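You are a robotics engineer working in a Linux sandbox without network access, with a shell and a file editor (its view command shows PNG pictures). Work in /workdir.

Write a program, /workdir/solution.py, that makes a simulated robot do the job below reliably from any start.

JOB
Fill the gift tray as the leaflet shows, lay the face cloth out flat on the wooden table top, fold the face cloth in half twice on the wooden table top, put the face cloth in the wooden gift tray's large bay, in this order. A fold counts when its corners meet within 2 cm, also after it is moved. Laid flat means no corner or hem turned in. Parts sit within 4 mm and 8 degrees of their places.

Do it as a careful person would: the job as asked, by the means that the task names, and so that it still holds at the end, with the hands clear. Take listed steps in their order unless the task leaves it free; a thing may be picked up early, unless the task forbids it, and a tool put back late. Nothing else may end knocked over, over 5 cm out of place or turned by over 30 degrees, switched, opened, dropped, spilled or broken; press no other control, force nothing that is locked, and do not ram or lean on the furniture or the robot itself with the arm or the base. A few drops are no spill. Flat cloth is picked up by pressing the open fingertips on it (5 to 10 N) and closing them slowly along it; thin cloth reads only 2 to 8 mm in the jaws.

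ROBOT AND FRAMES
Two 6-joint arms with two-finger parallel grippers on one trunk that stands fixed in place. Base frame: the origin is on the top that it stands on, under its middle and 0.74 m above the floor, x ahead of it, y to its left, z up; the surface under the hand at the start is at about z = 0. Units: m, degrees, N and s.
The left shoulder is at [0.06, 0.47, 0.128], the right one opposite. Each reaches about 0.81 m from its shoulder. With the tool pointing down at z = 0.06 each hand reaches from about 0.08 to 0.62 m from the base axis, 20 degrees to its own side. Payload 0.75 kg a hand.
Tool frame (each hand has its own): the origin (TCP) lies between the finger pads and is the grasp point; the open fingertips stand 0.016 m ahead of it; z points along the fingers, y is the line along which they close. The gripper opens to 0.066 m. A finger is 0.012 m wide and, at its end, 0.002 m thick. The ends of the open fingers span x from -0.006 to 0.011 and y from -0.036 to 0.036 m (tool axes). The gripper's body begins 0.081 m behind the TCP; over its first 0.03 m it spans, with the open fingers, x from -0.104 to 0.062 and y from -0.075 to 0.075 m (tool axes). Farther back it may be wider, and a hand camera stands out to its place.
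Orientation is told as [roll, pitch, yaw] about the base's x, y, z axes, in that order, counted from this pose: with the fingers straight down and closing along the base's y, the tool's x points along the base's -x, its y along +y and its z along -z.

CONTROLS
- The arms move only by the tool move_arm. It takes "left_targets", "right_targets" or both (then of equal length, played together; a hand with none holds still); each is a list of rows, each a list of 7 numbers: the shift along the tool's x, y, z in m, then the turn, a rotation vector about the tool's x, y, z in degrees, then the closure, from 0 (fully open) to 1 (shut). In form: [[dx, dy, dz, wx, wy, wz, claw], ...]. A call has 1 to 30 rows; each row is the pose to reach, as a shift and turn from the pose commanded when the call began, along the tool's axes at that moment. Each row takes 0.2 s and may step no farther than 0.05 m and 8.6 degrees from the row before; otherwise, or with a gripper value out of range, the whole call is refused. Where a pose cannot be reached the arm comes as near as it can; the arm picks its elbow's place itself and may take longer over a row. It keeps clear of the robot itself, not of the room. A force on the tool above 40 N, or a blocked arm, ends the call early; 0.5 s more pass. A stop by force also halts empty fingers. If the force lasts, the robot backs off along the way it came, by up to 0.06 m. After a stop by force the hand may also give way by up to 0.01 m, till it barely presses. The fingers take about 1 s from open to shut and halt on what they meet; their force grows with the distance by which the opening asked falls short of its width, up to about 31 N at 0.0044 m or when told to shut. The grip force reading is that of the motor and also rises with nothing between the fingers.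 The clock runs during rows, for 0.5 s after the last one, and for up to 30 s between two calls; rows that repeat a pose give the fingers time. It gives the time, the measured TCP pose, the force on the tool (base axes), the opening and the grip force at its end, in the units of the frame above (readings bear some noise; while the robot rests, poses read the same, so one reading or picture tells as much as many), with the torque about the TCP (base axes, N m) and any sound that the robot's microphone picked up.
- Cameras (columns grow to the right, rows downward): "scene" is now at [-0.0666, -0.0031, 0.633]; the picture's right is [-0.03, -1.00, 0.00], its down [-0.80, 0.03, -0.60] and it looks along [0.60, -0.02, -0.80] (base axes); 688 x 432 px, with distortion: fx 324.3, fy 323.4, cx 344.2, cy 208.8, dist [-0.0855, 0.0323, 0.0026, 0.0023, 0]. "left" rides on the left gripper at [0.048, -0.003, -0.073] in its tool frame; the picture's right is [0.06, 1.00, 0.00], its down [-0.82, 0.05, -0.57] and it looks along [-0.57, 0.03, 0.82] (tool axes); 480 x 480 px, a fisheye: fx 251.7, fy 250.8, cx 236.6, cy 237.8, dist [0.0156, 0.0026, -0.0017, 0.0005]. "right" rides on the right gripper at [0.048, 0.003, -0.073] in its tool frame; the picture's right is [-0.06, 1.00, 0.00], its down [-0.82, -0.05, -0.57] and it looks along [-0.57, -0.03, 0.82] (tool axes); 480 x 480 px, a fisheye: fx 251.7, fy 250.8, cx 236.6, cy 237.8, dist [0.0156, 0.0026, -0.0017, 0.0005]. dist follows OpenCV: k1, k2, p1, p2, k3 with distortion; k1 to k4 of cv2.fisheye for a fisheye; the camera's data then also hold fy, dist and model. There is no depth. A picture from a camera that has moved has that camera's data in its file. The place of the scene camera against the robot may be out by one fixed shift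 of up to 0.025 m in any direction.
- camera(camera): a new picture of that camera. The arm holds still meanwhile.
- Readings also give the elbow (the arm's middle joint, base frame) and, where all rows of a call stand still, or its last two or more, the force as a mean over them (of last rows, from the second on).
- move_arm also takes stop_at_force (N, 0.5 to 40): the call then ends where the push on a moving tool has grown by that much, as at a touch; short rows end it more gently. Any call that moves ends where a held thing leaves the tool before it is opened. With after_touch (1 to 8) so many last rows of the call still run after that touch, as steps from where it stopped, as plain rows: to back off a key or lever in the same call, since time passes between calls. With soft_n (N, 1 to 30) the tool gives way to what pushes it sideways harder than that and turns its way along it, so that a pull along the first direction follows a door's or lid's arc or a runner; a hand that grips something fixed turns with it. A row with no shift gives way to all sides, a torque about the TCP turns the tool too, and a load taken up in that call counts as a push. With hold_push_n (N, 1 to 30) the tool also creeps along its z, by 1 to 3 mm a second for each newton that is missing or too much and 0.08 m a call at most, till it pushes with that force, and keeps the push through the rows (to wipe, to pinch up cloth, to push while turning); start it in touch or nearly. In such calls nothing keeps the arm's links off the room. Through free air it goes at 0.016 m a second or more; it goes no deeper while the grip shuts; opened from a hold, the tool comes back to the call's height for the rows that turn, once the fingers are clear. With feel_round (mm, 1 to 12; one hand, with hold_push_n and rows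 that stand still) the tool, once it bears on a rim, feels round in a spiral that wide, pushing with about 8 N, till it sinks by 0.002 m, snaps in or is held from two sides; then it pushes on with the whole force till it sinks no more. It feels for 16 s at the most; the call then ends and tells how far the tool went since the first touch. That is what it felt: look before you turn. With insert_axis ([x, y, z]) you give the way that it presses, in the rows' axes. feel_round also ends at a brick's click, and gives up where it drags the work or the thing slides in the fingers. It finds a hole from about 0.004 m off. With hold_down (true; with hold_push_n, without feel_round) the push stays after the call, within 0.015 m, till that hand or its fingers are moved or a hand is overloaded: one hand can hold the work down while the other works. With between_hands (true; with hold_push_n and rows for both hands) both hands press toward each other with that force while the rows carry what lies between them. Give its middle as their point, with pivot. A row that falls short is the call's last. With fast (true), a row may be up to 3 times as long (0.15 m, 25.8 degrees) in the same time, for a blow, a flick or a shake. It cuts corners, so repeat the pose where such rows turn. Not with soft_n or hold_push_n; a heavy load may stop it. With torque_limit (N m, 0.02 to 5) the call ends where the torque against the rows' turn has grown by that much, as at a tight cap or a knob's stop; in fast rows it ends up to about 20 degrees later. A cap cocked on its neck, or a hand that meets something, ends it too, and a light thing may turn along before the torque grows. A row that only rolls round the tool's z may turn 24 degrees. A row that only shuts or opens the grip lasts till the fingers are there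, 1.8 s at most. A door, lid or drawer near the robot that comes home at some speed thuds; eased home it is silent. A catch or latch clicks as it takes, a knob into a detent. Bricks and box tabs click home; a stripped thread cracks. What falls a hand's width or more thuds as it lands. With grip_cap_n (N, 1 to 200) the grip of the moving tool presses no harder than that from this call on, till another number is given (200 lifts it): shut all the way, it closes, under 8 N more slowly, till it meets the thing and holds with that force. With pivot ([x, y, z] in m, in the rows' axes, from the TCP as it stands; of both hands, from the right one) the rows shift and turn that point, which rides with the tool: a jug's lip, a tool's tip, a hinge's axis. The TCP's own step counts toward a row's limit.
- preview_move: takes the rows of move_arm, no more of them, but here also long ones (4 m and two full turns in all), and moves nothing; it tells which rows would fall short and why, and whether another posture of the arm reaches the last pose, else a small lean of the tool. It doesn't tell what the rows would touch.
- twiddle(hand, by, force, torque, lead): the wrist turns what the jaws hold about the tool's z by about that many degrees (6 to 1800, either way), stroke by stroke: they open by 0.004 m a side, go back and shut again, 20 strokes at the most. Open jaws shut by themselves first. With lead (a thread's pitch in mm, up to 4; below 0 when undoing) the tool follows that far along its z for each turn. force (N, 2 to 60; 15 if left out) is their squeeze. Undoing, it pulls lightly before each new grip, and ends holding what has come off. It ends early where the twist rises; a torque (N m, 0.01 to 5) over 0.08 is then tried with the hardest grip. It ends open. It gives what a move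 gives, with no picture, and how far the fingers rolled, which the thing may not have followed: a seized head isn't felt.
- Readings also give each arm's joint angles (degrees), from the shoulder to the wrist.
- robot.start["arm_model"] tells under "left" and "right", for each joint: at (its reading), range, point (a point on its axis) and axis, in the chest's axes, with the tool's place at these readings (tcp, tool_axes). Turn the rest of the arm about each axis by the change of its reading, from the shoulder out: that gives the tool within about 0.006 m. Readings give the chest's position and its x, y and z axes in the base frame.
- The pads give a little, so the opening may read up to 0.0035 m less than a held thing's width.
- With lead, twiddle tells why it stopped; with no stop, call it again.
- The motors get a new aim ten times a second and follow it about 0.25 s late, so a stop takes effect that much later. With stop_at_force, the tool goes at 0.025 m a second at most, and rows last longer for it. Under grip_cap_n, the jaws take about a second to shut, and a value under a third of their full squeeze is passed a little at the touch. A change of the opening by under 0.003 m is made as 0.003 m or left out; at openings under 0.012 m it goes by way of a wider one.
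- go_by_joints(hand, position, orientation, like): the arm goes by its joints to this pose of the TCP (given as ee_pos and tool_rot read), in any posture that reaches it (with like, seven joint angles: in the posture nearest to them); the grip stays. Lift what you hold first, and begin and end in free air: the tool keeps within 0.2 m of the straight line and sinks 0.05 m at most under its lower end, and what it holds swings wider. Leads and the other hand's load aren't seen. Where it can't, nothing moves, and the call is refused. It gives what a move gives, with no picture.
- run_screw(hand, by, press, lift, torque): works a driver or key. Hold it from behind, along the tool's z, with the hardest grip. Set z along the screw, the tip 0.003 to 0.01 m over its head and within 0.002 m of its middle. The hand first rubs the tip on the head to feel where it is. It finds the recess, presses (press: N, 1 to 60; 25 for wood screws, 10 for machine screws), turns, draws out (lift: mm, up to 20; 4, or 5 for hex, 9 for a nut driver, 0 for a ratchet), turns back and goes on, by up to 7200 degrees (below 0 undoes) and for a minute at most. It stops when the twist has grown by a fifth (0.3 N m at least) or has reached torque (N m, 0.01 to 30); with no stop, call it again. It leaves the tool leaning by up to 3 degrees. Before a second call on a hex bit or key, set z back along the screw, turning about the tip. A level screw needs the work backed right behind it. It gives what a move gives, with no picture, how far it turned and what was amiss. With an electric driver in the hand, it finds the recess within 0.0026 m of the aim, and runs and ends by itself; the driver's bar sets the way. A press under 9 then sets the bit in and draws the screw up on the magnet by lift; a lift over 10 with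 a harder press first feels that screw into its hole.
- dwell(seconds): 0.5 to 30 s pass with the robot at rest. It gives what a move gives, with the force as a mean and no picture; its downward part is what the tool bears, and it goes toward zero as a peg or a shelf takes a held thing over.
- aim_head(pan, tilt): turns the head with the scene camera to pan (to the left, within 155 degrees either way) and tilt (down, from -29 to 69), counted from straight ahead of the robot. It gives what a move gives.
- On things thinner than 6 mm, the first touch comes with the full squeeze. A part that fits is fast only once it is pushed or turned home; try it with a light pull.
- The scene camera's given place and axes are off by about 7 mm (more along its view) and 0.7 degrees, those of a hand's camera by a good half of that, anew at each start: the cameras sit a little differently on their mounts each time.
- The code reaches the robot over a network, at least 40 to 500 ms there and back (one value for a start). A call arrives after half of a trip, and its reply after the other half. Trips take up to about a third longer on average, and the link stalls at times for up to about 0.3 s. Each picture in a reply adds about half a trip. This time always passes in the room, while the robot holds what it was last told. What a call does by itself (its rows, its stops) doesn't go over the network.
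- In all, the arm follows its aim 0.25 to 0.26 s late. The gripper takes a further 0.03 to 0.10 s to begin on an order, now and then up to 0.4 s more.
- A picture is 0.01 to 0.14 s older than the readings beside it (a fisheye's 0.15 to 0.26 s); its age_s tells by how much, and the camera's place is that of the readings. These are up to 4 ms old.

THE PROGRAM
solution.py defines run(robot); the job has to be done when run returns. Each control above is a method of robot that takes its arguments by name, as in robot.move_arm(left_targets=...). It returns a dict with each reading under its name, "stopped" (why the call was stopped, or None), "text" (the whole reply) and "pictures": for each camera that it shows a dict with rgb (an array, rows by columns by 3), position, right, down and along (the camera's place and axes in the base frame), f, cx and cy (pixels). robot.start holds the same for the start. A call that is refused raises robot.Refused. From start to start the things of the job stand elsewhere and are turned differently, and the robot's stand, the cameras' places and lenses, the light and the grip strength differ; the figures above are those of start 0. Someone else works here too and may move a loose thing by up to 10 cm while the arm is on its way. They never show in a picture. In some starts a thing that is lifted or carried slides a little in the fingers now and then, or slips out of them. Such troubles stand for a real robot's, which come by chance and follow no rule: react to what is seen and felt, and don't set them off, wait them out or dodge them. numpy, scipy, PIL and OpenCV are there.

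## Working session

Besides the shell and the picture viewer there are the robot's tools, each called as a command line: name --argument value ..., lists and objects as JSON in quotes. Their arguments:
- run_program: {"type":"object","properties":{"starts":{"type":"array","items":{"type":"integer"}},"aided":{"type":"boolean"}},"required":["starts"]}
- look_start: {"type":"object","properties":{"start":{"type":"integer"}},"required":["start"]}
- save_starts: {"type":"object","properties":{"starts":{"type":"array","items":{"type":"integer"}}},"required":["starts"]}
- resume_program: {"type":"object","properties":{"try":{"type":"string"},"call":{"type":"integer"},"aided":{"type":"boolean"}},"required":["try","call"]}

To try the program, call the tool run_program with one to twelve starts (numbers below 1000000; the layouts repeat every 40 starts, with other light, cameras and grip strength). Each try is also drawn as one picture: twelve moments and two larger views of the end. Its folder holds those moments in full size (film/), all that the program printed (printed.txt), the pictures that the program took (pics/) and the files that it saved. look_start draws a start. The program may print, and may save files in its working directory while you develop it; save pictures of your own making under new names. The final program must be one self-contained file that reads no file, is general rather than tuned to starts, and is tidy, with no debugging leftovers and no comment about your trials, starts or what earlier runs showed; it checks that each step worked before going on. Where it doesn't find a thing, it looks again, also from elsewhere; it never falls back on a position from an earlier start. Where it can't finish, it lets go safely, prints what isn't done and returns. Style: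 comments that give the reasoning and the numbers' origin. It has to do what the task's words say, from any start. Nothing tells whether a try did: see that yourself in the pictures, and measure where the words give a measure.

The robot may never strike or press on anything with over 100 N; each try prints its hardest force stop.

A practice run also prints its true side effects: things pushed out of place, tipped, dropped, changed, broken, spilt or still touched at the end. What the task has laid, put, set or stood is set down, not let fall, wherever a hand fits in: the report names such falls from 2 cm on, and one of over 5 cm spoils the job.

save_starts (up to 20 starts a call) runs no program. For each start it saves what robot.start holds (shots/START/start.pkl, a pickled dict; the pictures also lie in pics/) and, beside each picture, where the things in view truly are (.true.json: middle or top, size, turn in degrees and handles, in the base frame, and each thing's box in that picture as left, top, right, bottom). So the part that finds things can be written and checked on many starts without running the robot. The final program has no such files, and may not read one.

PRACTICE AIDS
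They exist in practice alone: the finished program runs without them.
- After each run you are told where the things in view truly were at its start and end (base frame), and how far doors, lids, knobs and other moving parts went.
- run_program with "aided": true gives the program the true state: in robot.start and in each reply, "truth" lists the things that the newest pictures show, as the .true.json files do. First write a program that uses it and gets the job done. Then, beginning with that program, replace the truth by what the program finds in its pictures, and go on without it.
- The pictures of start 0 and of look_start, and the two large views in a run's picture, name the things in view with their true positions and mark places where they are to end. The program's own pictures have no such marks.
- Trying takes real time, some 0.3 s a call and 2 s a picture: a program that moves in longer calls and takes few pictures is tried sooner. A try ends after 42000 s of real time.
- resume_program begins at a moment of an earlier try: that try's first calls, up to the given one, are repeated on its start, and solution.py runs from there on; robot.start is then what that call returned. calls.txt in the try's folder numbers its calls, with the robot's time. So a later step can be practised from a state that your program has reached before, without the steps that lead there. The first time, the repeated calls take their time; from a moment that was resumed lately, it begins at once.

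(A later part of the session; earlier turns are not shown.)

View /workdir/tmp/m.png

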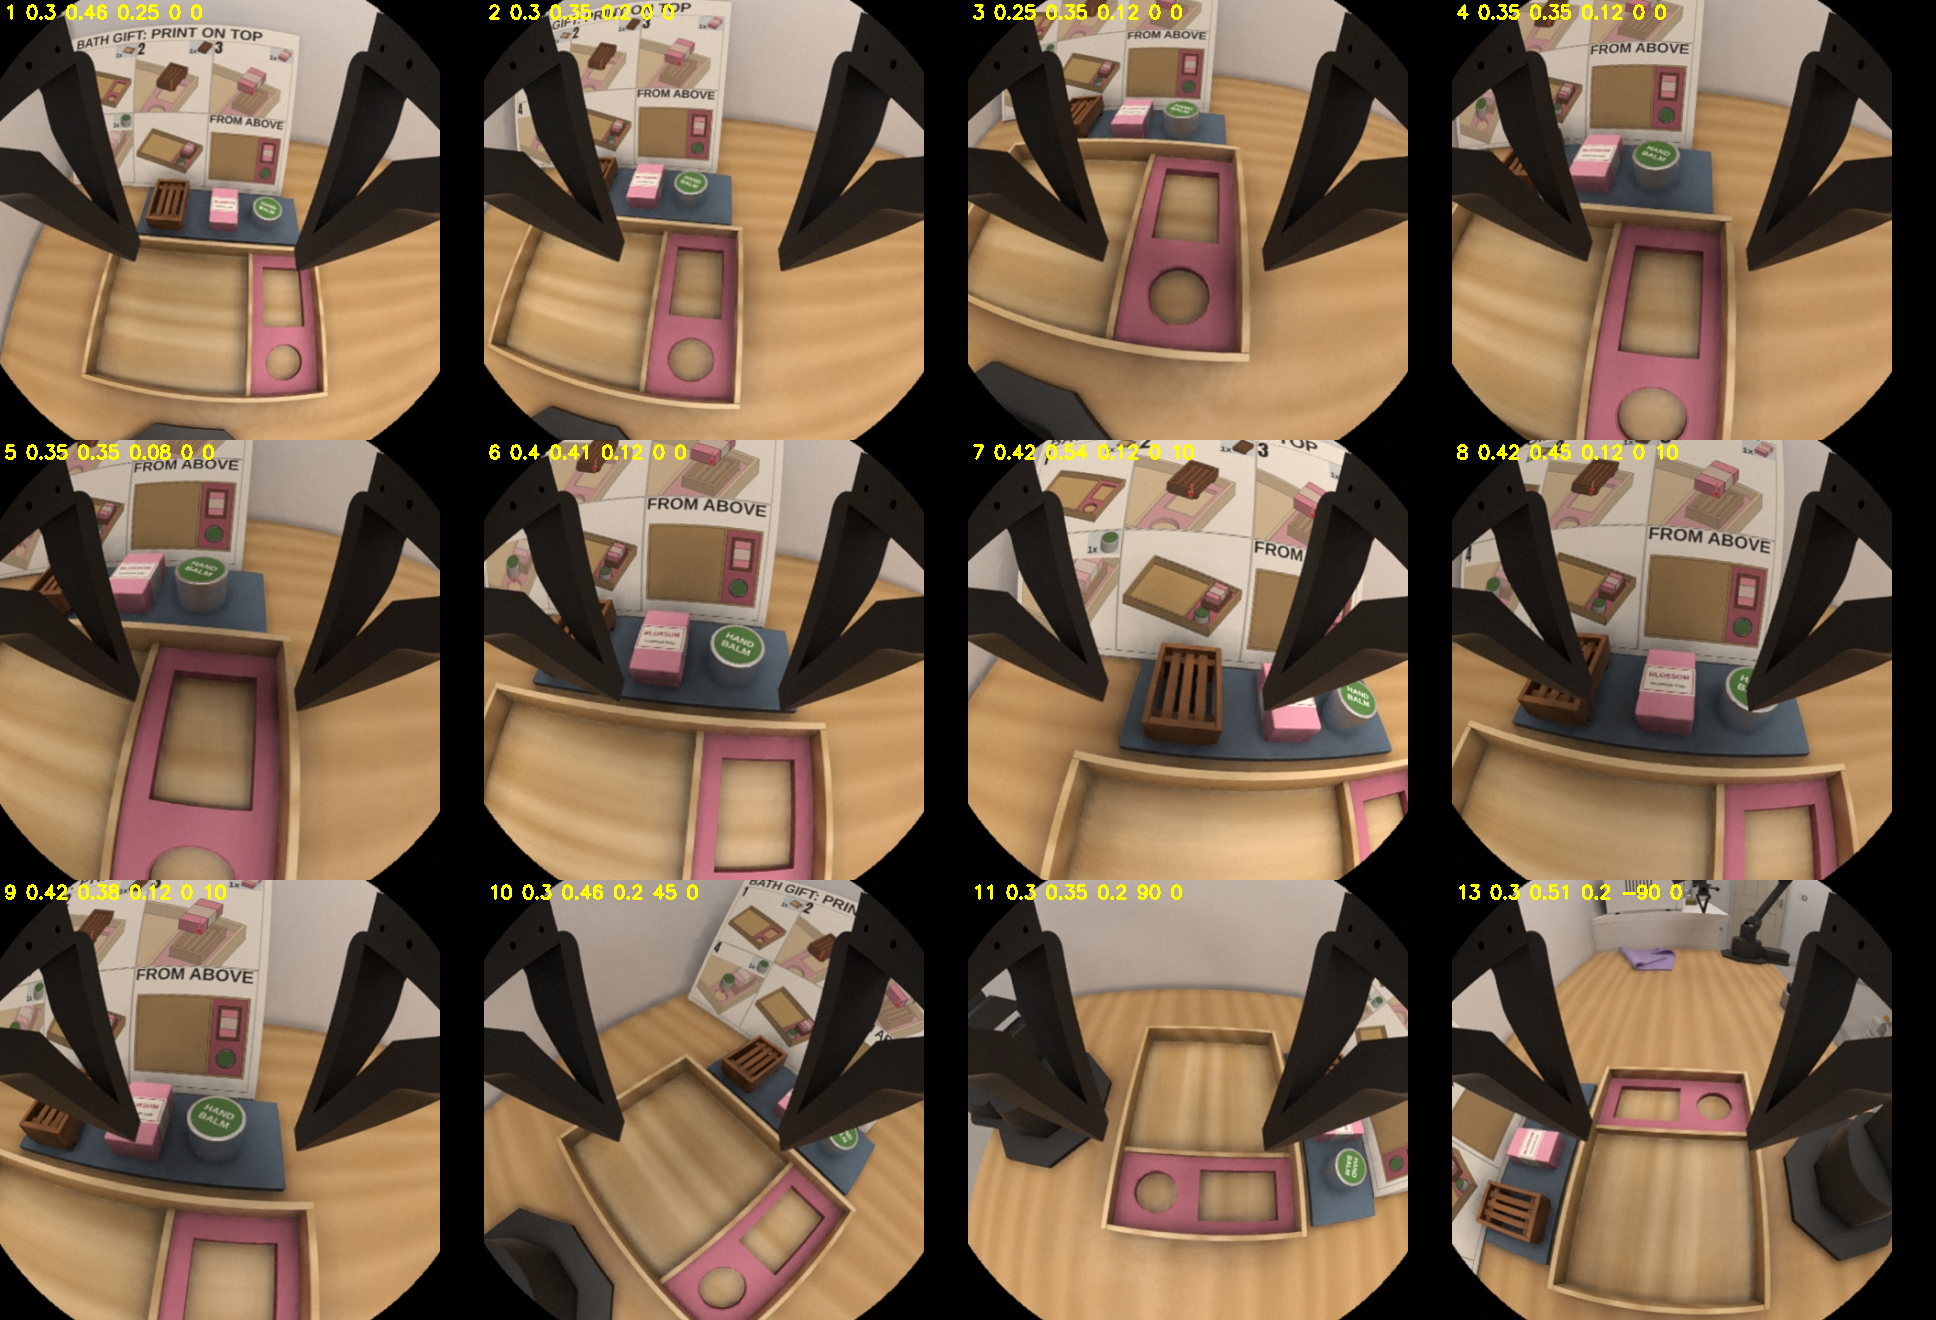

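```bash
cd /workdir
python3 -c "
import pickle,cv2,numpy as np
S=pickle.load(open('runs/021_start0/shots.pkl','rb'))
def c(i,x,y,w,k):
    im=cv2.rotate(S[i]['pic']['rgb'][:,:,::-1].copy(),cv2.ROTATE_180)[y:y+w,x:x+w]
    return cv2.resize(im,(720,720),interpolation=cv2.INTER_CUBIC)
cv2.imwrite('tmp/m.png',np.vstack([np.hstack([c(3,100,150,260,0),c(7,140,190,180,0)]),np.hstack([c(6,140,160,190,0),c(4,130,40,180,0)])]))
"
```

```text
(no output)
```

View /workdir/tmp/m.png

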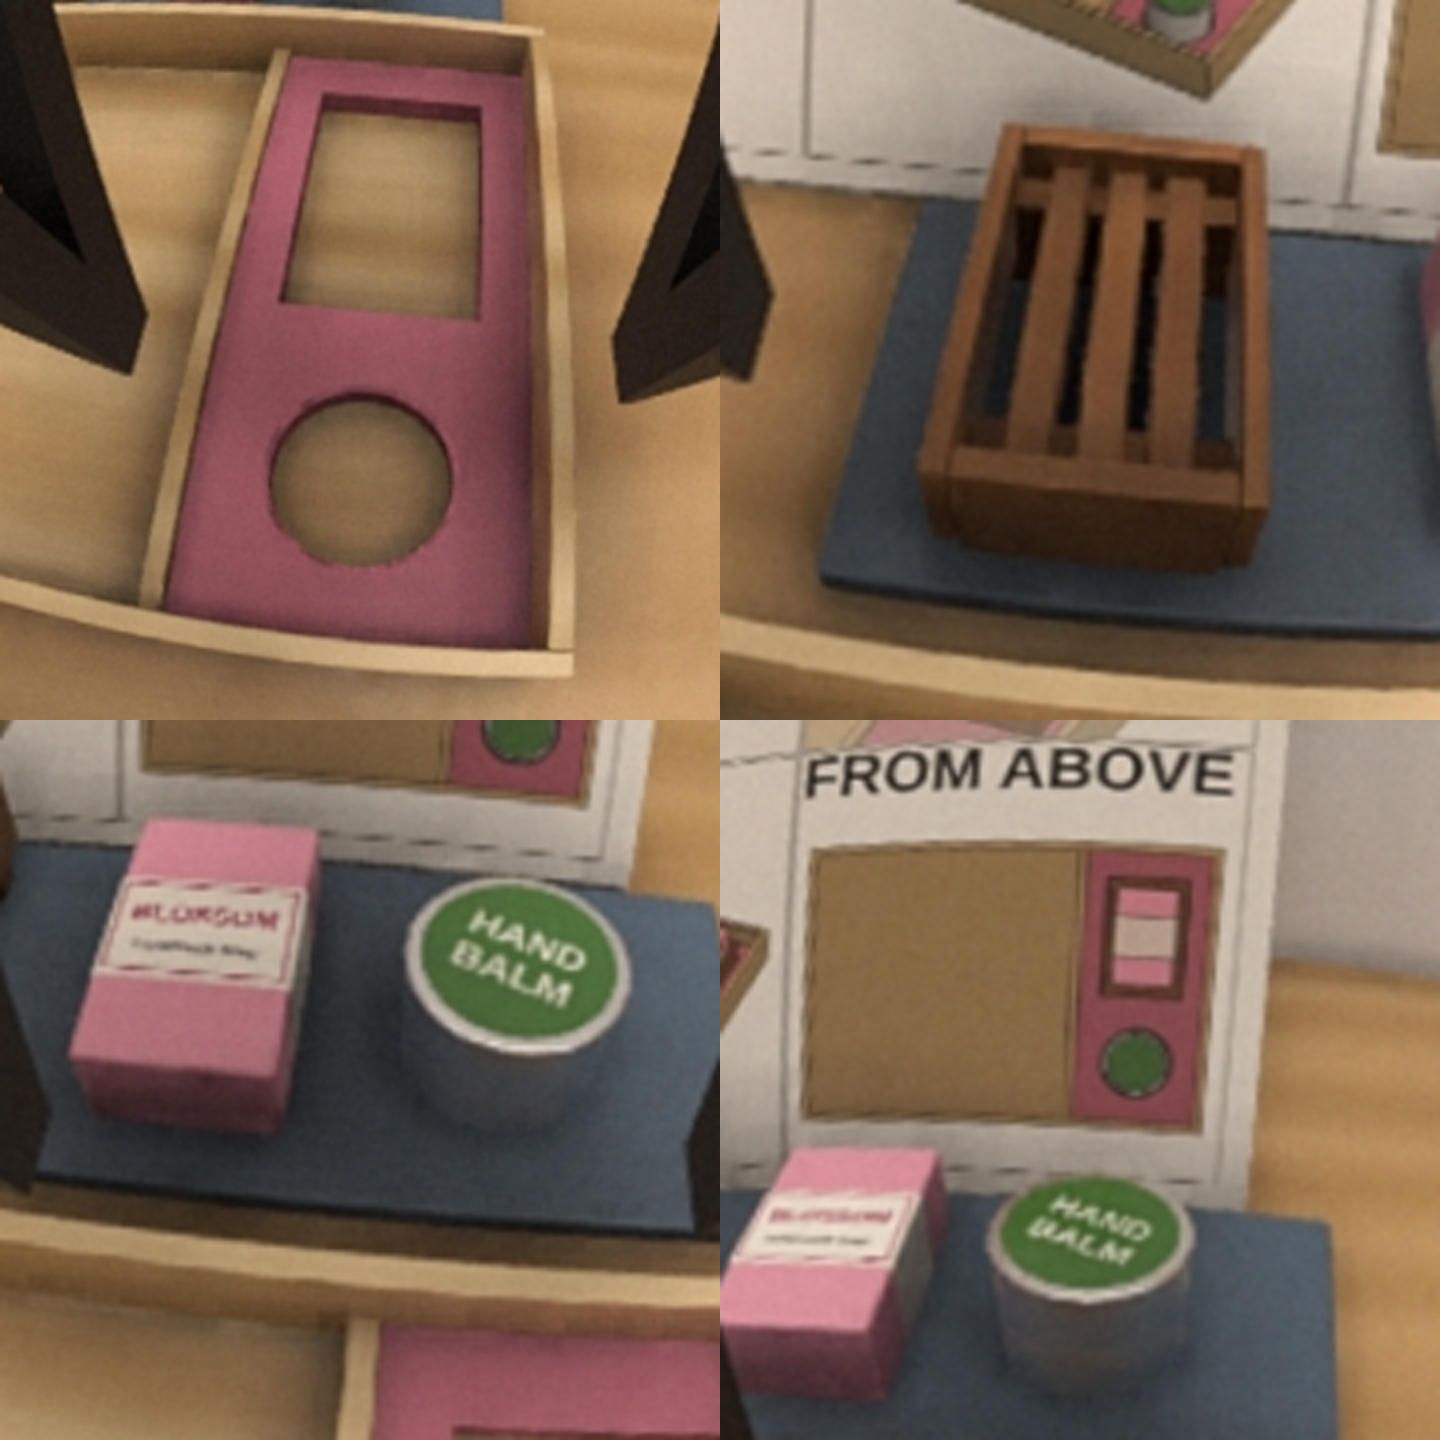

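```bash
cd /workdir && cat > src/a_geom.py <<'EOF'
import cv2
import numpy as np
from scipy.optimize import least_squares
from scipy.spatial.transform import Rotation

# ----------------------------------------------------------------------------
# Geometry.  Poses are 4 x 4 matrices in the base frame; angles are degrees.
# ----------------------------------------------------------------------------
FINGERS_DOWN = np.diag([-1.0, 1.0, -1.0])     # tool axes at roll = pitch = yaw = 0
UP = np.array([0.0, 0.0, 1.0])


def vec(*values):
    return np.array(values, float)


def unit(v):
    v = np.asarray(v, float)
    return v / np.maximum(np.linalg.norm(v, axis=-1, keepdims=True), 1e-12)


def at(xy, z):
    return vec(xy[0], xy[1], z)


def heading(v):
    return float(np.degrees(np.arctan2(v[1], v[0])))


def toward(angle):
    return vec(np.cos(np.radians(angle)), np.sin(np.radians(angle)))


def wrap(angle, period=360.0):
    return (angle + period / 2) % period - period / 2


def turn(rotvec):
    return Rotation.from_rotvec(rotvec, degrees=True).as_matrix()


def rotvec_of(R):
    return Rotation.from_matrix(R).as_rotvec(degrees=True)


def pose(p, R=None):
    T = np.eye(4)
    T[:3, 3] = p
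    if R is not None:
        T[:3, :3] = R
    return T


def flat_pose(xy, z, yaw):
    return pose(at(xy, z), turn(UP * yaw))


def yaw_of(T):
    return heading(T[:2, 0])


def tilt_of(T):
    return float(np.degrees(np.arccos(np.clip(T[2, 2], -1, 1))))


def apply(T, points):
    return points @ T[:3, :3].T + T[:3, 3]


def nudged(T, d):
    """T shifted by d[:3] and turned about its own origin by d[3:], both in base axes."""
    return pose(T[:3, 3] + d[:3], turn(d[3:6]) @ T[:3, :3])


def offset(T, T0):
    """The d for which nudged(T0, d) is T."""
    return np.r_[T[:3, 3] - T0[:3, 3], rotvec_of(T[:3, :3] @ T0[:3, :3].T)]


def tool_axes(rpy):
    return Rotation.from_euler('xyz', rpy, degrees=True).as_matrix() @ FINGERS_DOWN


def down(yaw, lean=0.0, lean_heading=0.0):
    """Tool axes with the fingers down, their tips swung by `lean` toward a heading."""
    return turn(lean * at(toward(lean_heading - 90), 0)) @ tool_axes([0, 0, yaw])


# ----------------------------------------------------------------------------
# Pictures
# ----------------------------------------------------------------------------
class View:
    """One picture with its lens and the pose of its camera."""

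    def __init__(self, picture):
        self.rgb = np.asarray(picture['rgb'], np.float32)
        axes = np.column_stack([picture['right'], picture['down'], picture['along']])
        self.told = pose(picture['position'], Rotation.from_matrix(axes).as_matrix())
        self.T = self.told.copy()
        self.focal = vec(picture['f'], picture.get('fy', picture['f']))
        self.centre = vec(picture['cx'], picture['cy'])
        self.K = np.array([[self.focal[0], 0, self.centre[0]],
                           [0, self.focal[1], self.centre[1]], [0, 0, 1]])
        self.fisheye = 'fish' in str(picture.get('model'))
        self.dist = vec(*picture.get('dist', [0] * 5))

    def project(self, points, T=None):
        """Pixels of base-frame points (far outside the picture if behind the lens)."""
        T = self.T if T is None else T
        c = (points - T[:3, 3]) @ T[:3, :3]
        xy, z = c[..., :2], c[..., 2:]
        if self.fisheye:
            r = np.maximum(np.linalg.norm(xy, axis=-1, keepdims=True), 1e-9)
            a = np.minimum(np.arctan2(r, z), 1.5)
            m = xy / r * a * np.polyval([*self.dist[3::-1], 1], a * a)
        else:
            k1, k2, p1, p2, k3 = self.dist
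            xy = np.clip(xy / np.maximum(z, 1e-6), -1.6, 1.6)
            x, y = xy[..., :1], xy[..., 1:]
            r2 = x * x + y * y
            m = xy * np.polyval([k3, k2, k1, 1], r2) + np.concatenate(
                [2 * p1 * x * y + p2 * (r2 + 2 * x * x), p1 * (r2 + 2 * y * y) + 2 * p2 * x * y], -1)
        return m * self.focal + self.centre

    def rays(self, pixels):
        """Unit directions of pixels in the base frame."""
        pixels = np.asarray(pixels, float).reshape(-1, 1, 2)
        undistort = cv2.fisheye.undistortPoints if self.fisheye else cv2.undistortPoints
        m = undistort(pixels, self.K, self.dist)[:, 0]
        return unit(np.column_stack([m, np.ones(len(m))])) @ self.T[:3, :3].T

    def on_level(self, pixels, z):
        """Where the pixels' rays meet the level plane at height z."""
        d, c = self.rays(pixels), self.T[:3, 3]
        return c + d * ((z - c[2]) / np.minimum(d[:, 2:], -1e-3))

    def shows(self, pixels, margin=4):
        h, w = self.rgb.shape[:2]
        u, v = pixels[..., 0], pixels[..., 1]
        inside = (u > margin) & (v > margin) & (u < w - 1 - margin) & (v < h - 1 - margin)
        if self.fisheye:        # the lens's image circle ends 1.07 rad off its axis
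            inside &= np.linalg.norm((pixels - self.centre) / self.focal, axis=-1) < 1.05
        return inside

    def sample(self, pixels, image=None):
        image = self.rgb if image is None else image
        pixels = pixels.astype(np.float32)
        return cv2.remap(image, pixels[..., 0], pixels[..., 1], cv2.INTER_LINEAR,
                         borderMode=cv2.BORDER_REPLICATE)
EOF
cat > tmp/col.py <<'EOF'
import sys,pickle,json,glob; sys.path.insert(0,'/workdir/src')
from a_geom import *
np.set_printoptions(precision=2,suppress=True,linewidth=200)
for s in range(40):
    st=pickle.load(open(f'/workdir/shots/{s}/start.pkl','rb')); row=[]
    for c in ('scene','left','right'):
        v=View(st['pictures'][c])
        g=np.stack(np.meshgrid(np.linspace(.15,.65,40),np.linspace(-.5,.7,60)),-1).reshape(-1,2); P=np.c_[g,0*g[:,0]]
        u=v.project(P); u=u[v.shows(u)]; col=v.sample(u[None])[0]
        ok=(col[:,0]>col[:,2]*1.25)&(col[:,0]>70)
        m=np.median(col[ok],0); row.append(f"{m[1]:4.0f} {np.log(m[0]/m[1]):.2f} {np.log(m[2]/m[1]):.2f} n{ok.mean():.2f} f{v.focal[0]:.0f}")
    print(s,' | '.join(row))
EOF
python3 tmp/col.py
```

```text
0  155 0.29 -0.42 n0.85 f324 |  148 0.25 -0.40 n0.73 f252 |  154 0.17 -0.33 n0.43 f252
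1  151 0.23 -0.39 n0.74 f334 |  143 0.20 -0.34 n0.66 f252 |  158 0.23 -0.35 n0.62 f252
2  139 0.19 -0.35 n0.80 f282 |  142 0.21 -0.38 n0.65 f252 |  139 0.20 -0.38 n0.67 f252
3  131 0.27 -0.44 n0.73 f304 |  140 0.25 -0.40 n0.74 f252 |  148 0.28 -0.43 n0.60 f252
4  128 0.27 -0.42 n0.83 f359 |  109 0.28 -0.43 n0.66 f252 |  127 0.30 -0.44 n0.61 f252
5  150 0.28 -0.46 n0.86 f355 |  183 0.23 -0.39 n0.68 f252 |  161 0.27 -0.40 n0.39 f252
6  107 0.31 -0.45 n0.75 f347 |  102 0.30 -0.42 n0.69 f252 |  131 0.33 -0.47 n0.60 f252
7  146 0.20 -0.36 n0.80 f303 |  153 0.17 -0.30 n0.72 f252 |  138 0.20 -0.34 n0.62 f252
8  135 0.24 -0.43 n0.82 f286 |  180 0.21 -0.37 n0.71 f252 |  161 0.23 -0.42 n0.61 f252
9  158 0.19 -0.30 n0.70 f342 |  155 0.20 -0.31 n0.65 f252 |  158 0.20 -0.31 n0.58 f252
10  129 0.23 -0.38 n0.76 f326 |  141 0.25 -0.41 n0.72 f252 |  124 0.24 -0.42 n0.61 f252
11  133 0.20 -0.32 n0.72 f334 |  134 0.19 -0.30 n0.70 f252 |  127 0.25 -0.34 n0.61 f252
12  146 0.21 -0.37 n0.78 f376 |  171 0.19 -0.36 n0.75 f252 |  180 0.21 -0.34 n0.64 f252
13  142 0.24 -0.41 n0.84 f350 |  126 0.24 -0.38 n0.68 f252 |  148 0.24 -0.39 n0.42 f252
14  123 0.24 -0.39 n0.77 f291 |  151 0.21 -0.33 n0.69 f252 |  155 0.16 -0.33 n0.57 f252
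15  126 0.20 -0.33 n0.69 f289 |  137 0.18 -0.32 n0.74 f252 |  132 0.18 -0.32 n0.65 f252
16  144 0.29 -0.41 n0.73 f345 |  127 0.22 -0.37 n0.66 f252 |  166 0.28 -0.42 n0.59 f252
17  144 0.24 -0.40 n0.84 f317 |  133 0.24 -0.38 n0.69 f252 |  142 0.24 -0.39 n0.38 f252
18  153 0.19 -0.40 n0.81 f302 |  155 0.22 -0.37 n0.72 f252 |  172 0.18 -0.37 n0.63 f252
19  131 0.23 -0.38 n0.79 f384 |  132 0.23 -0.37 n0.67 f252 |  132 0.21 -0.36 n0.58 f252
20  147 0.25 -0.43 n0.85 f289 |  159 0.21 -0.39 n0.70 f252 |  156 0.21 -0.39 n0.41 f252
21  127 0.26 -0.39 n0.81 f324 |  124 0.24 -0.39 n0.69 f252 |  151 0.22 -0.41 n0.60 f252
22  154 0.23 -0.43 n0.75 f376 |  135 0.23 -0.39 n0.72 f252 |  161 0.25 -0.43 n0.64 f252
23  158 0.22 -0.40 n0.77 f386 |  156 0.24 -0.41 n0.66 f252 |  160 0.23 -0.40 n0.61 f252
24  147 0.19 -0.36 n0.73 f304 |  146 0.28 -0.40 n0.68 f252 |  169 0.23 -0.40 n0.62 f252
25  121 0.26 -0.38 n0.84 f282 |  129 0.22 -0.36 n0.71 f252 |  197 0.22 -0.35 n0.66 f252
26  123 0.21 -0.36 n0.80 f298 |  126 0.22 -0.37 n0.63 f252 |  146 0.23 -0.39 n0.62 f252
27   93 0.27 -0.37 n0.68 f298 |  114 0.25 -0.31 n0.65 f252 |  133 0.21 -0.35 n0.63 f252
28  158 0.23 -0.40 n0.79 f330 |  161 0.19 -0.36 n0.68 f252 |  179 0.19 -0.35 n0.57 f252
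29  144 0.24 -0.39 n0.76 f305 |  105 0.22 -0.37 n0.71 f252 |  146 0.25 -0.37 n0.59 f252
30  129 0.27 -0.41 n0.71 f332 |  171 0.24 -0.34 n0.71 f252 |  202 0.23 -0.35 n0.65 f252
31  130 0.27 -0.44 n0.84 f316 |  160 0.26 -0.40 n0.70 f252 |  155 0.24 -0.39 n0.51 f252
32  126 0.25 -0.38 n0.70 f374 |  129 0.23 -0.36 n0.70 f252 |  122 0.24 -0.40 n0.58 f252
33  139 0.25 -0.42 n0.83 f323 |  145 0.20 -0.35 n0.67 f252 |  141 0.21 -0.36 n0.63 f252
34  139 0.24 -0.36 n0.71 f326 |  169 0.23 -0.34 n0.69 f252 |  156 0.27 -0.38 n0.59 f252
35  132 0.21 -0.33 n0.72 f333 |  134 0.22 -0.32 n0.64 f252 |  141 0.22 -0.34 n0.60 f252
36  158 0.26 -0.36 n0.72 f295 |  158 0.24 -0.34 n0.67 f252 |  175 0.28 -0.33 n0.65 f252
37  119 0.27 -0.45 n0.79 f331 |  112 0.24 -0.45 n0.73 f252 |  139 0.26 -0.45 n0.63 f252
38  167 0.23 -0.39 n0.76 f344 |  161 0.23 -0.37 n0.77 f252 |  151 0.24 -0.39 n0.64 f252
39  110 0.25 -0.32 n0.70 f313 |  126 0.24 -0.33 n0.73 f252 |  150 0.23 -0.34 n0.61 f252
```

```bash
cd /workdir && cat > src/b_fit.py <<'EOF'
from a_geom import *
# ----------------------------------------------------------------------------
# Fitting solid models to a picture.  A model's edges are projected, the colour
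# step that each should show is predicted by casting a ray on either side of
# it, and the pose is moved till the predicted steps lie on the seen ones.
# ----------------------------------------------------------------------------
WOOD = vec(185, 146, 100)       # the table top; every picture is balanced to this colour
SIDE_SHADE = 0.62               # upright faces get about this share of the light on level ones


class Solid:
    """A convex block between two level outlines (counter-clockwise), maybe with holes."""

    def __init__(self, foot, z0, z1, colour, top=None, holes=()):
        top = foot if top is None else top
        self.low = np.column_stack([foot, np.full(len(foot), z0)])
        self.high = np.column_stack([top, np.full(len(top), z1)])
        sides = unit(np.cross(np.roll(self.low, -1, 0) - self.low, self.high - self.low))
        self.normals = np.vstack([sides, UP, -UP])
        self.levels = np.r_[np.sum(sides * self.low, 1), z1, -z0]
        self.colour, self.holes = vec(*colour), holes

    def span(self, origin, dirs):
        """Where rays enter and leave the block, and the faces there."""
        slope = dirs @ self.normals.T
        t = (self.levels - self.normals @ origin) / np.where(np.abs(slope) < 1e-9, 1e-9, slope)
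        t_in, t_out = np.where(slope < 0, t, -9), np.where(slope >= 0, t, 9)
        return t_in.max(1), t_out.min(1), t_in.argmax(1), t_out.argmin(1)

    def hit(self, origin, dirs):
        """Range to the block along each ray (inf for a miss) and the upward part of the face hit."""
        t_in, t_out, face, _ = self.span(origin, dirs)
        up = self.normals[face, 2]
        for hole in self.holes:
            h_in, h_out, _, h_face = hole.span(origin, dirs)
            through = (h_in < t_in + 1e-6) & (h_out > t_in)
            t_in, up = np.where(through, h_out, t_in), np.where(through, -hole.normals[h_face, 2], up)
        return np.where((t_in < t_out - 1e-6) & (t_in > 0), t_in, np.inf), up

    def edges(self):
        pairs = [(ring, np.roll(ring, -1, 0)) for ring in (self.low, self.high)] + [(self.low, self.high)]
        own = np.concatenate([np.stack(pair, 1) for pair in pairs])
        return np.concatenate([own] + [hole.edges() for hole in self.holes])


def rectangle(x0, x1, y0, y1):
    return vec([x0, y0], [x1, y0], [x1, y1], [x0, y1])


def centred(size_x, size_y, x=0.0, y=0.0):
    return rectangle(x - size_x / 2, x + size_x / 2, y - size_y / 2, y + size_y / 2)


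def circle(radius, x=0.0, y=0.0):
    return np.array([radius * toward(a) + (x, y) for a in range(0, 360, 10)])


class Model:
    """Solids in one frame, with points spread along their edges."""

    def __init__(self, solids, spacing=0.004):
        self.solids = solids
        points, tangents = [], []
        for a, b in np.concatenate([s.edges() for s in solids]):
            n = max(1, round(np.linalg.norm(b - a) / spacing))
            points.append(a + (np.arange(n)[:, None] + 0.5) / n * (b - a))
            tangents.append(np.tile(unit(b - a), (n, 1)))
        self.points, self.tangents = np.concatenate(points), np.concatenate(tangents)


TABLE = Model([Solid(centred(3, 3), -0.03, 0.0, WOOD)], spacing=3)


def balance(view):
    """Scales the picture's channels so that the table has its standard colour."""
    h, w = view.rgb.shape[:2]
    pixels = np.mgrid[8:w:8, 8:h:8].reshape(2, -1).T
    pixels = pixels[view.shows(pixels)]
    spots = view.on_level(pixels, 0.0)
    colours = view.rgb[pixels[:, 1], pixels[:, 0]] + 1
    red, blue = np.log(colours[:, 0] / colours[:, 1]), np.log(colours[:, 2] / colours[:, 1])
    wood = (spots[:, 0] < 0.8) & (red > 0.1) & (red < 0.4) & (blue < -0.22) & (colours[:, 1] > 60)
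    if wood.sum() > 40:
        view.rgb = view.rgb * (WOOD / np.median(colours[wood], 0)).astype(np.float32)
    return view


def render(view, scene, pixels):
    """Expected colour and range at the pixels for a scene of (model, pose) pairs."""
    dirs = view.rays(pixels)
    ranges, colours = np.full(len(dirs), np.inf), np.zeros((len(dirs), 3))
    for model, T in scene:
        origin, local = (view.T[:3, 3] - T[:3, 3]) @ T[:3, :3], dirs @ T[:3, :3]
        for solid in model.solids:
            t, up = solid.hit(origin, local)
            nearer = t < ranges - 1e-5
            ranges[nearer] = t[nearer]
            colours[nearer] = solid.colour * np.where(up[nearer, None] > 0.9, 1.0, SIDE_SHADE)
    return colours, ranges


def weigh(step):
    """A colour step with its grey part turned down: shadows change grey, not hue."""
    return step - 0.6 * step.mean(-1, keepdims=True)


def find_edges(view, scene, which, reach):
    """Looks up to `reach` pixels across the visible edges of scene[which].

    Gives the model's points, the edges' normals in the picture, the pixels found
    (nan where there is no such step) and the weight of each.
    """
    model, T = scene[which]
    points = apply(T, model.points)
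    pixels = view.project(points)
    along = view.project(points + 0.001 * model.tangents @ T[:3, :3].T) - pixels
    distance = np.linalg.norm(points - view.T[:3, 3], axis=1)
    keep = view.shows(pixels, 6) & (np.linalg.norm(along, axis=1) * distance > 0.0003 * view.focal[0])
    local, pixels, along, distance = model.points[keep], pixels[keep], unit(along[keep]), distance[keep]
    if not len(local):
        return local, along, pixels, distance
    normal = along[:, ::-1] * (1, -1)
    colours, ranges = render(view, scene, np.concatenate(
        [pixels + k * normal for k in (-0.1, 0.1, -1.5, 1.5)]))
    colours, ranges = colours.reshape(4, -1, 3), ranges.reshape(4, -1)
    step = weigh(colours[1] - colours[0])
    size = np.linalg.norm(step, axis=1)
    # An edge counts if it is in sight and no second step lies within the blur's width of it.
    keep = (np.abs(ranges[:2].min(0) - distance) < 0.0015) & (size > 12) & np.isfinite(ranges).all(0) \
        & (np.abs(colours[:2] - colours[2:]).max((0, 2)) < 1)
    local, pixels, along, normal, step, size, colours = (
        local[keep], pixels[keep], along[keep], normal[keep], step[keep], size[keep], colours[:, keep])
    if not len(local):
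        return local, normal, pixels, size
    ks = np.arange(-reach - 2.5, reach + 2.6, 0.5)
    line = pixels[:, None] + ks[:, None] * normal[:, None]
    profile = np.mean([view.sample(line + k * along[:, None]) for k in (-1.5, 0, 1.5)], 0)
    seen = weigh(profile[:, 4:] - profile[:, :-4])
    match = np.sum(seen * unit(step)[:, None], -1)
    match *= np.clip(match / np.maximum(np.linalg.norm(seen, axis=-1), 1e-6), 0, 1) ** 2
    match, ks = match[:, 2:-2], ks[4:-4]
    # Of several steps, take the one whose two sides also have the expected hues.
    hue_gap = sum(np.linalg.norm(unit(side + 8) - unit(colour[:, None] + 8), axis=-1)
                  for side, colour in ((profile[:, :-8], colours[0]), (profile[:, 8:], colours[1])))
    score = np.minimum(match / size[:, None], 1) * np.exp(-(hue_gap / 0.25) ** 2 - 0.5 * (ks / (reach + 1)) ** 2)
    peak = (match[:, 1:-1] >= match[:, :-2]) & (match[:, 1:-1] > match[:, 2:])
    score = np.where(peak, score[:, 1:-1], 0)
    best, rows = score.argmax(1), np.arange(len(score))
    a, b, c = (match[rows, best + k] for k in range(3))
    shift = ks[best + 1] + 0.25 * (a - c) / np.minimum(a - 2 * b + c, -1e-6)
    found = pixels + shift[:, None] * normal
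    found[score[rows, best] < 0.12] = np.nan
    # The black gripper hides what lies behind it: such points say nothing either way.
    hidden = profile.max(-1).min(1) < 0.5 * np.minimum(colours[:2].max(-1).min(0), 110)
    return local[~hidden], normal[~hidden], found[~hidden], np.minimum(size / 40, 1)[~hidden]


def fit(view, arrange, spread, fitted, reaches=(8, 5, 3, 2)):
    """Finds the parameters x for which arrange(x) = (camera pose, scene) matches the picture.

    x starts at zero and is drawn toward it with the standard deviations `spread`;
    `fitted` lists the scene's entries whose edges are used.  Gives x and, for each
    of those, the share and number of its visible edge points met within a pixel.
    """
    spread = np.asarray(spread, float)
    x = np.zeros(len(spread))
    for reach in reaches:
        view.T, scene = arrange(x)
        edges = [find_edges(view, scene, k, reach) for k in fitted]

        def gaps(x):
            camera, scene = arrange(x)
            return [np.sum((view.project(apply(scene[k][1], points), camera) - found) * normal, 1)
                    for k, (points, normal, found, _) in zip(fitted, edges)]

        weights = np.concatenate([e[3] for e in edges])

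        def residuals(z, scale=reach / 4):
            g = np.nan_to_num(np.concatenate(gaps(z * spread)))
            return np.r_[weights * np.sign(g) * scale * np.sqrt(np.log1p((g / scale) ** 2)), z]

        x = least_squares(residuals, x / spread, method='lm', max_nfev=12 * (len(x) + 1)).x * spread
    view.T = arrange(x)[0]
    met = [np.abs(np.nan_to_num(g, nan=9)) < 1 for g in gaps(x)]
    return x, [(float(m.mean()) if len(m) else 0.0, int(m.sum())) for m in met]
EOF
cat > tmp/dbg.py <<'EOF'
import sys,pickle,json,glob,time; sys.path.insert(0,'/workdir/src')
from b_fit import *
np.set_printoptions(precision=2,suppress=True,linewidth=200)
def draw(view,scene,fitted,k=2,reach=3,rot=True,crop=None):
    im=cv2.resize(np.clip(view.rgb,0,255).astype(np.uint8)[:,:,::-1],None,fx=k,fy=k,interpolation=cv2.INTER_CUBIC); allp=[]
    for w in fitted:
        P,n,f,wt=find_edges(view,scene,w,reach); u=view.project(apply(scene[w][1],P)); allp.append(u)
        for a,b in zip(u,f):
            g=np.linalg.norm(a-b); col=(0,0,255) if np.isnan(g) else (0,255,0) if g<1 else (0,255,255)
            cv2.circle(im,tuple(int(round(((q+.5)*k-.5)*16)) for q in a),20,col,-1,cv2.LINE_AA,4)
    if crop:
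        u=np.concatenate(allp); c=((u.min(0)+u.max(0))/2*k).astype(int) if len(u) else np.array([240*k,240*k]); im=cv2.copyMakeBorder(im,crop,crop,crop,crop,0)[c[1]+crop//2:c[1]+crop//2+crop,c[0]+crop//2:c[0]+crop//2+crop]
    return cv2.rotate(im,cv2.ROTATE_180) if rot and view.fisheye else im
def sheet(ims,cols,name='/workdir/tmp/m.png'):
    H=max(i.shape[0] for i in ims); W=max(i.shape[1] for i in ims)
    ims=[cv2.copyMakeBorder(i,0,H-i.shape[0],0,W-i.shape[1],0) for i in ims]
    while len(ims)%cols: ims.append(np.zeros_like(ims[0]))
    cv2.imwrite(name,np.vstack([np.hstack(ims[i:i+cols]) for i in range(0,len(ims),cols)]))
EOF
cat > tmp/cal1.py <<'EOF'
from dbg import *
TW=(205,168,112); PINK=(160,88,104); BLUE=(66,82,96)
D0=dict(wall=.007,div0=.049,div1=.055,divz=.028,insz=.016,px=.099,ry=.040,rw=.055,rl=.085,cy=-.055,cr=.024,floor=.006)
def tray(d,sp=0.004):
    w=d['wall']; f=d['floor']
    return Model([Solid(centred(.3,.21),0,.036,TW,holes=[Solid(centred(.3-2*w,.21-2*w),f,.036,TW)]),
      Solid(rectangle(d['div0'],d['div1'],-.105+w,.105-w),f,d['divz'],TW),
      Solid(rectangle(d['div1'],.15-w,-.105+w,.105-w),f,d['insz'],PINK,holes=[Solid(centred(d['rw'],d['rl'],d['px'],d['ry']),f,d['insz'],PINK),Solid(circle(d['cr'],d['px'],d['cy']),f,d['insz'],PINK)])],sp)
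BOARD=Model([Solid(centred(.27,.1),0,.008,BLUE)])
if __name__=='__main__':
    S=pickle.load(open('/workdir/runs/021_start0/shots.pkl','rb')); M=tray(D0); ims=[]
    for i in (1,2,3,4,11,13):
        v=balance(View(S[i]['pic'])); scene=[(M,flat_pose((.31,.455),0,-90)),(BOARD,flat_pose((.486,.45),0,-90)),(TABLE,np.eye(4))]
        t=time.time(); x,q=fit(v,lambda x:(nudged(v.told,x),scene),[.01]*3+[4]*3,[0,1],reaches=(24,16,12,8,5,3,2))
        print(i,x[:3]*1000,x[3:],q,time.time()-t); ims.append(draw(v,scene,[0,1],k=2,crop=640))
    sheet(ims,3)
EOF
cd tmp && python3 cal1.py
```

```text
1 [ 4.07 -3.58 -6.58] [-2.82 -0.18 -0.27] [(0.6779279279279279, 602), (0.17058823529411765, 29)] 0.3590736389160156
2 [ 5.78  4.67 -1.13] [-3.98  1.37  0.33] [(0.5455840455840456, 383), (0.13953488372093023, 12)] 0.41154932975769043
3 [ 4.   -0.52 -3.08] [-2.97  1.42  0.93] [(0.48392036753445633, 316), (0.25287356321839083, 22)] 0.30989909172058105
4 [ 0.99  0.92 -3.68] [-3.24  0.38  0.85] [(0.40552016985138006, 191), (0.4266666666666667, 32)] 0.25797319412231445
11 [ 2.1   5.1  -4.43] [-2.84  1.48  0.23] [(0.5905612244897959, 463), (0.2849462365591398, 53)] 0.342465877532959
13 [ -6.21 -16.32  -3.43] [-1.25 -1.23  1.15] [(0.5388888888888889, 485), (0.33548387096774196, 52)] 0.44887590408325195
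```

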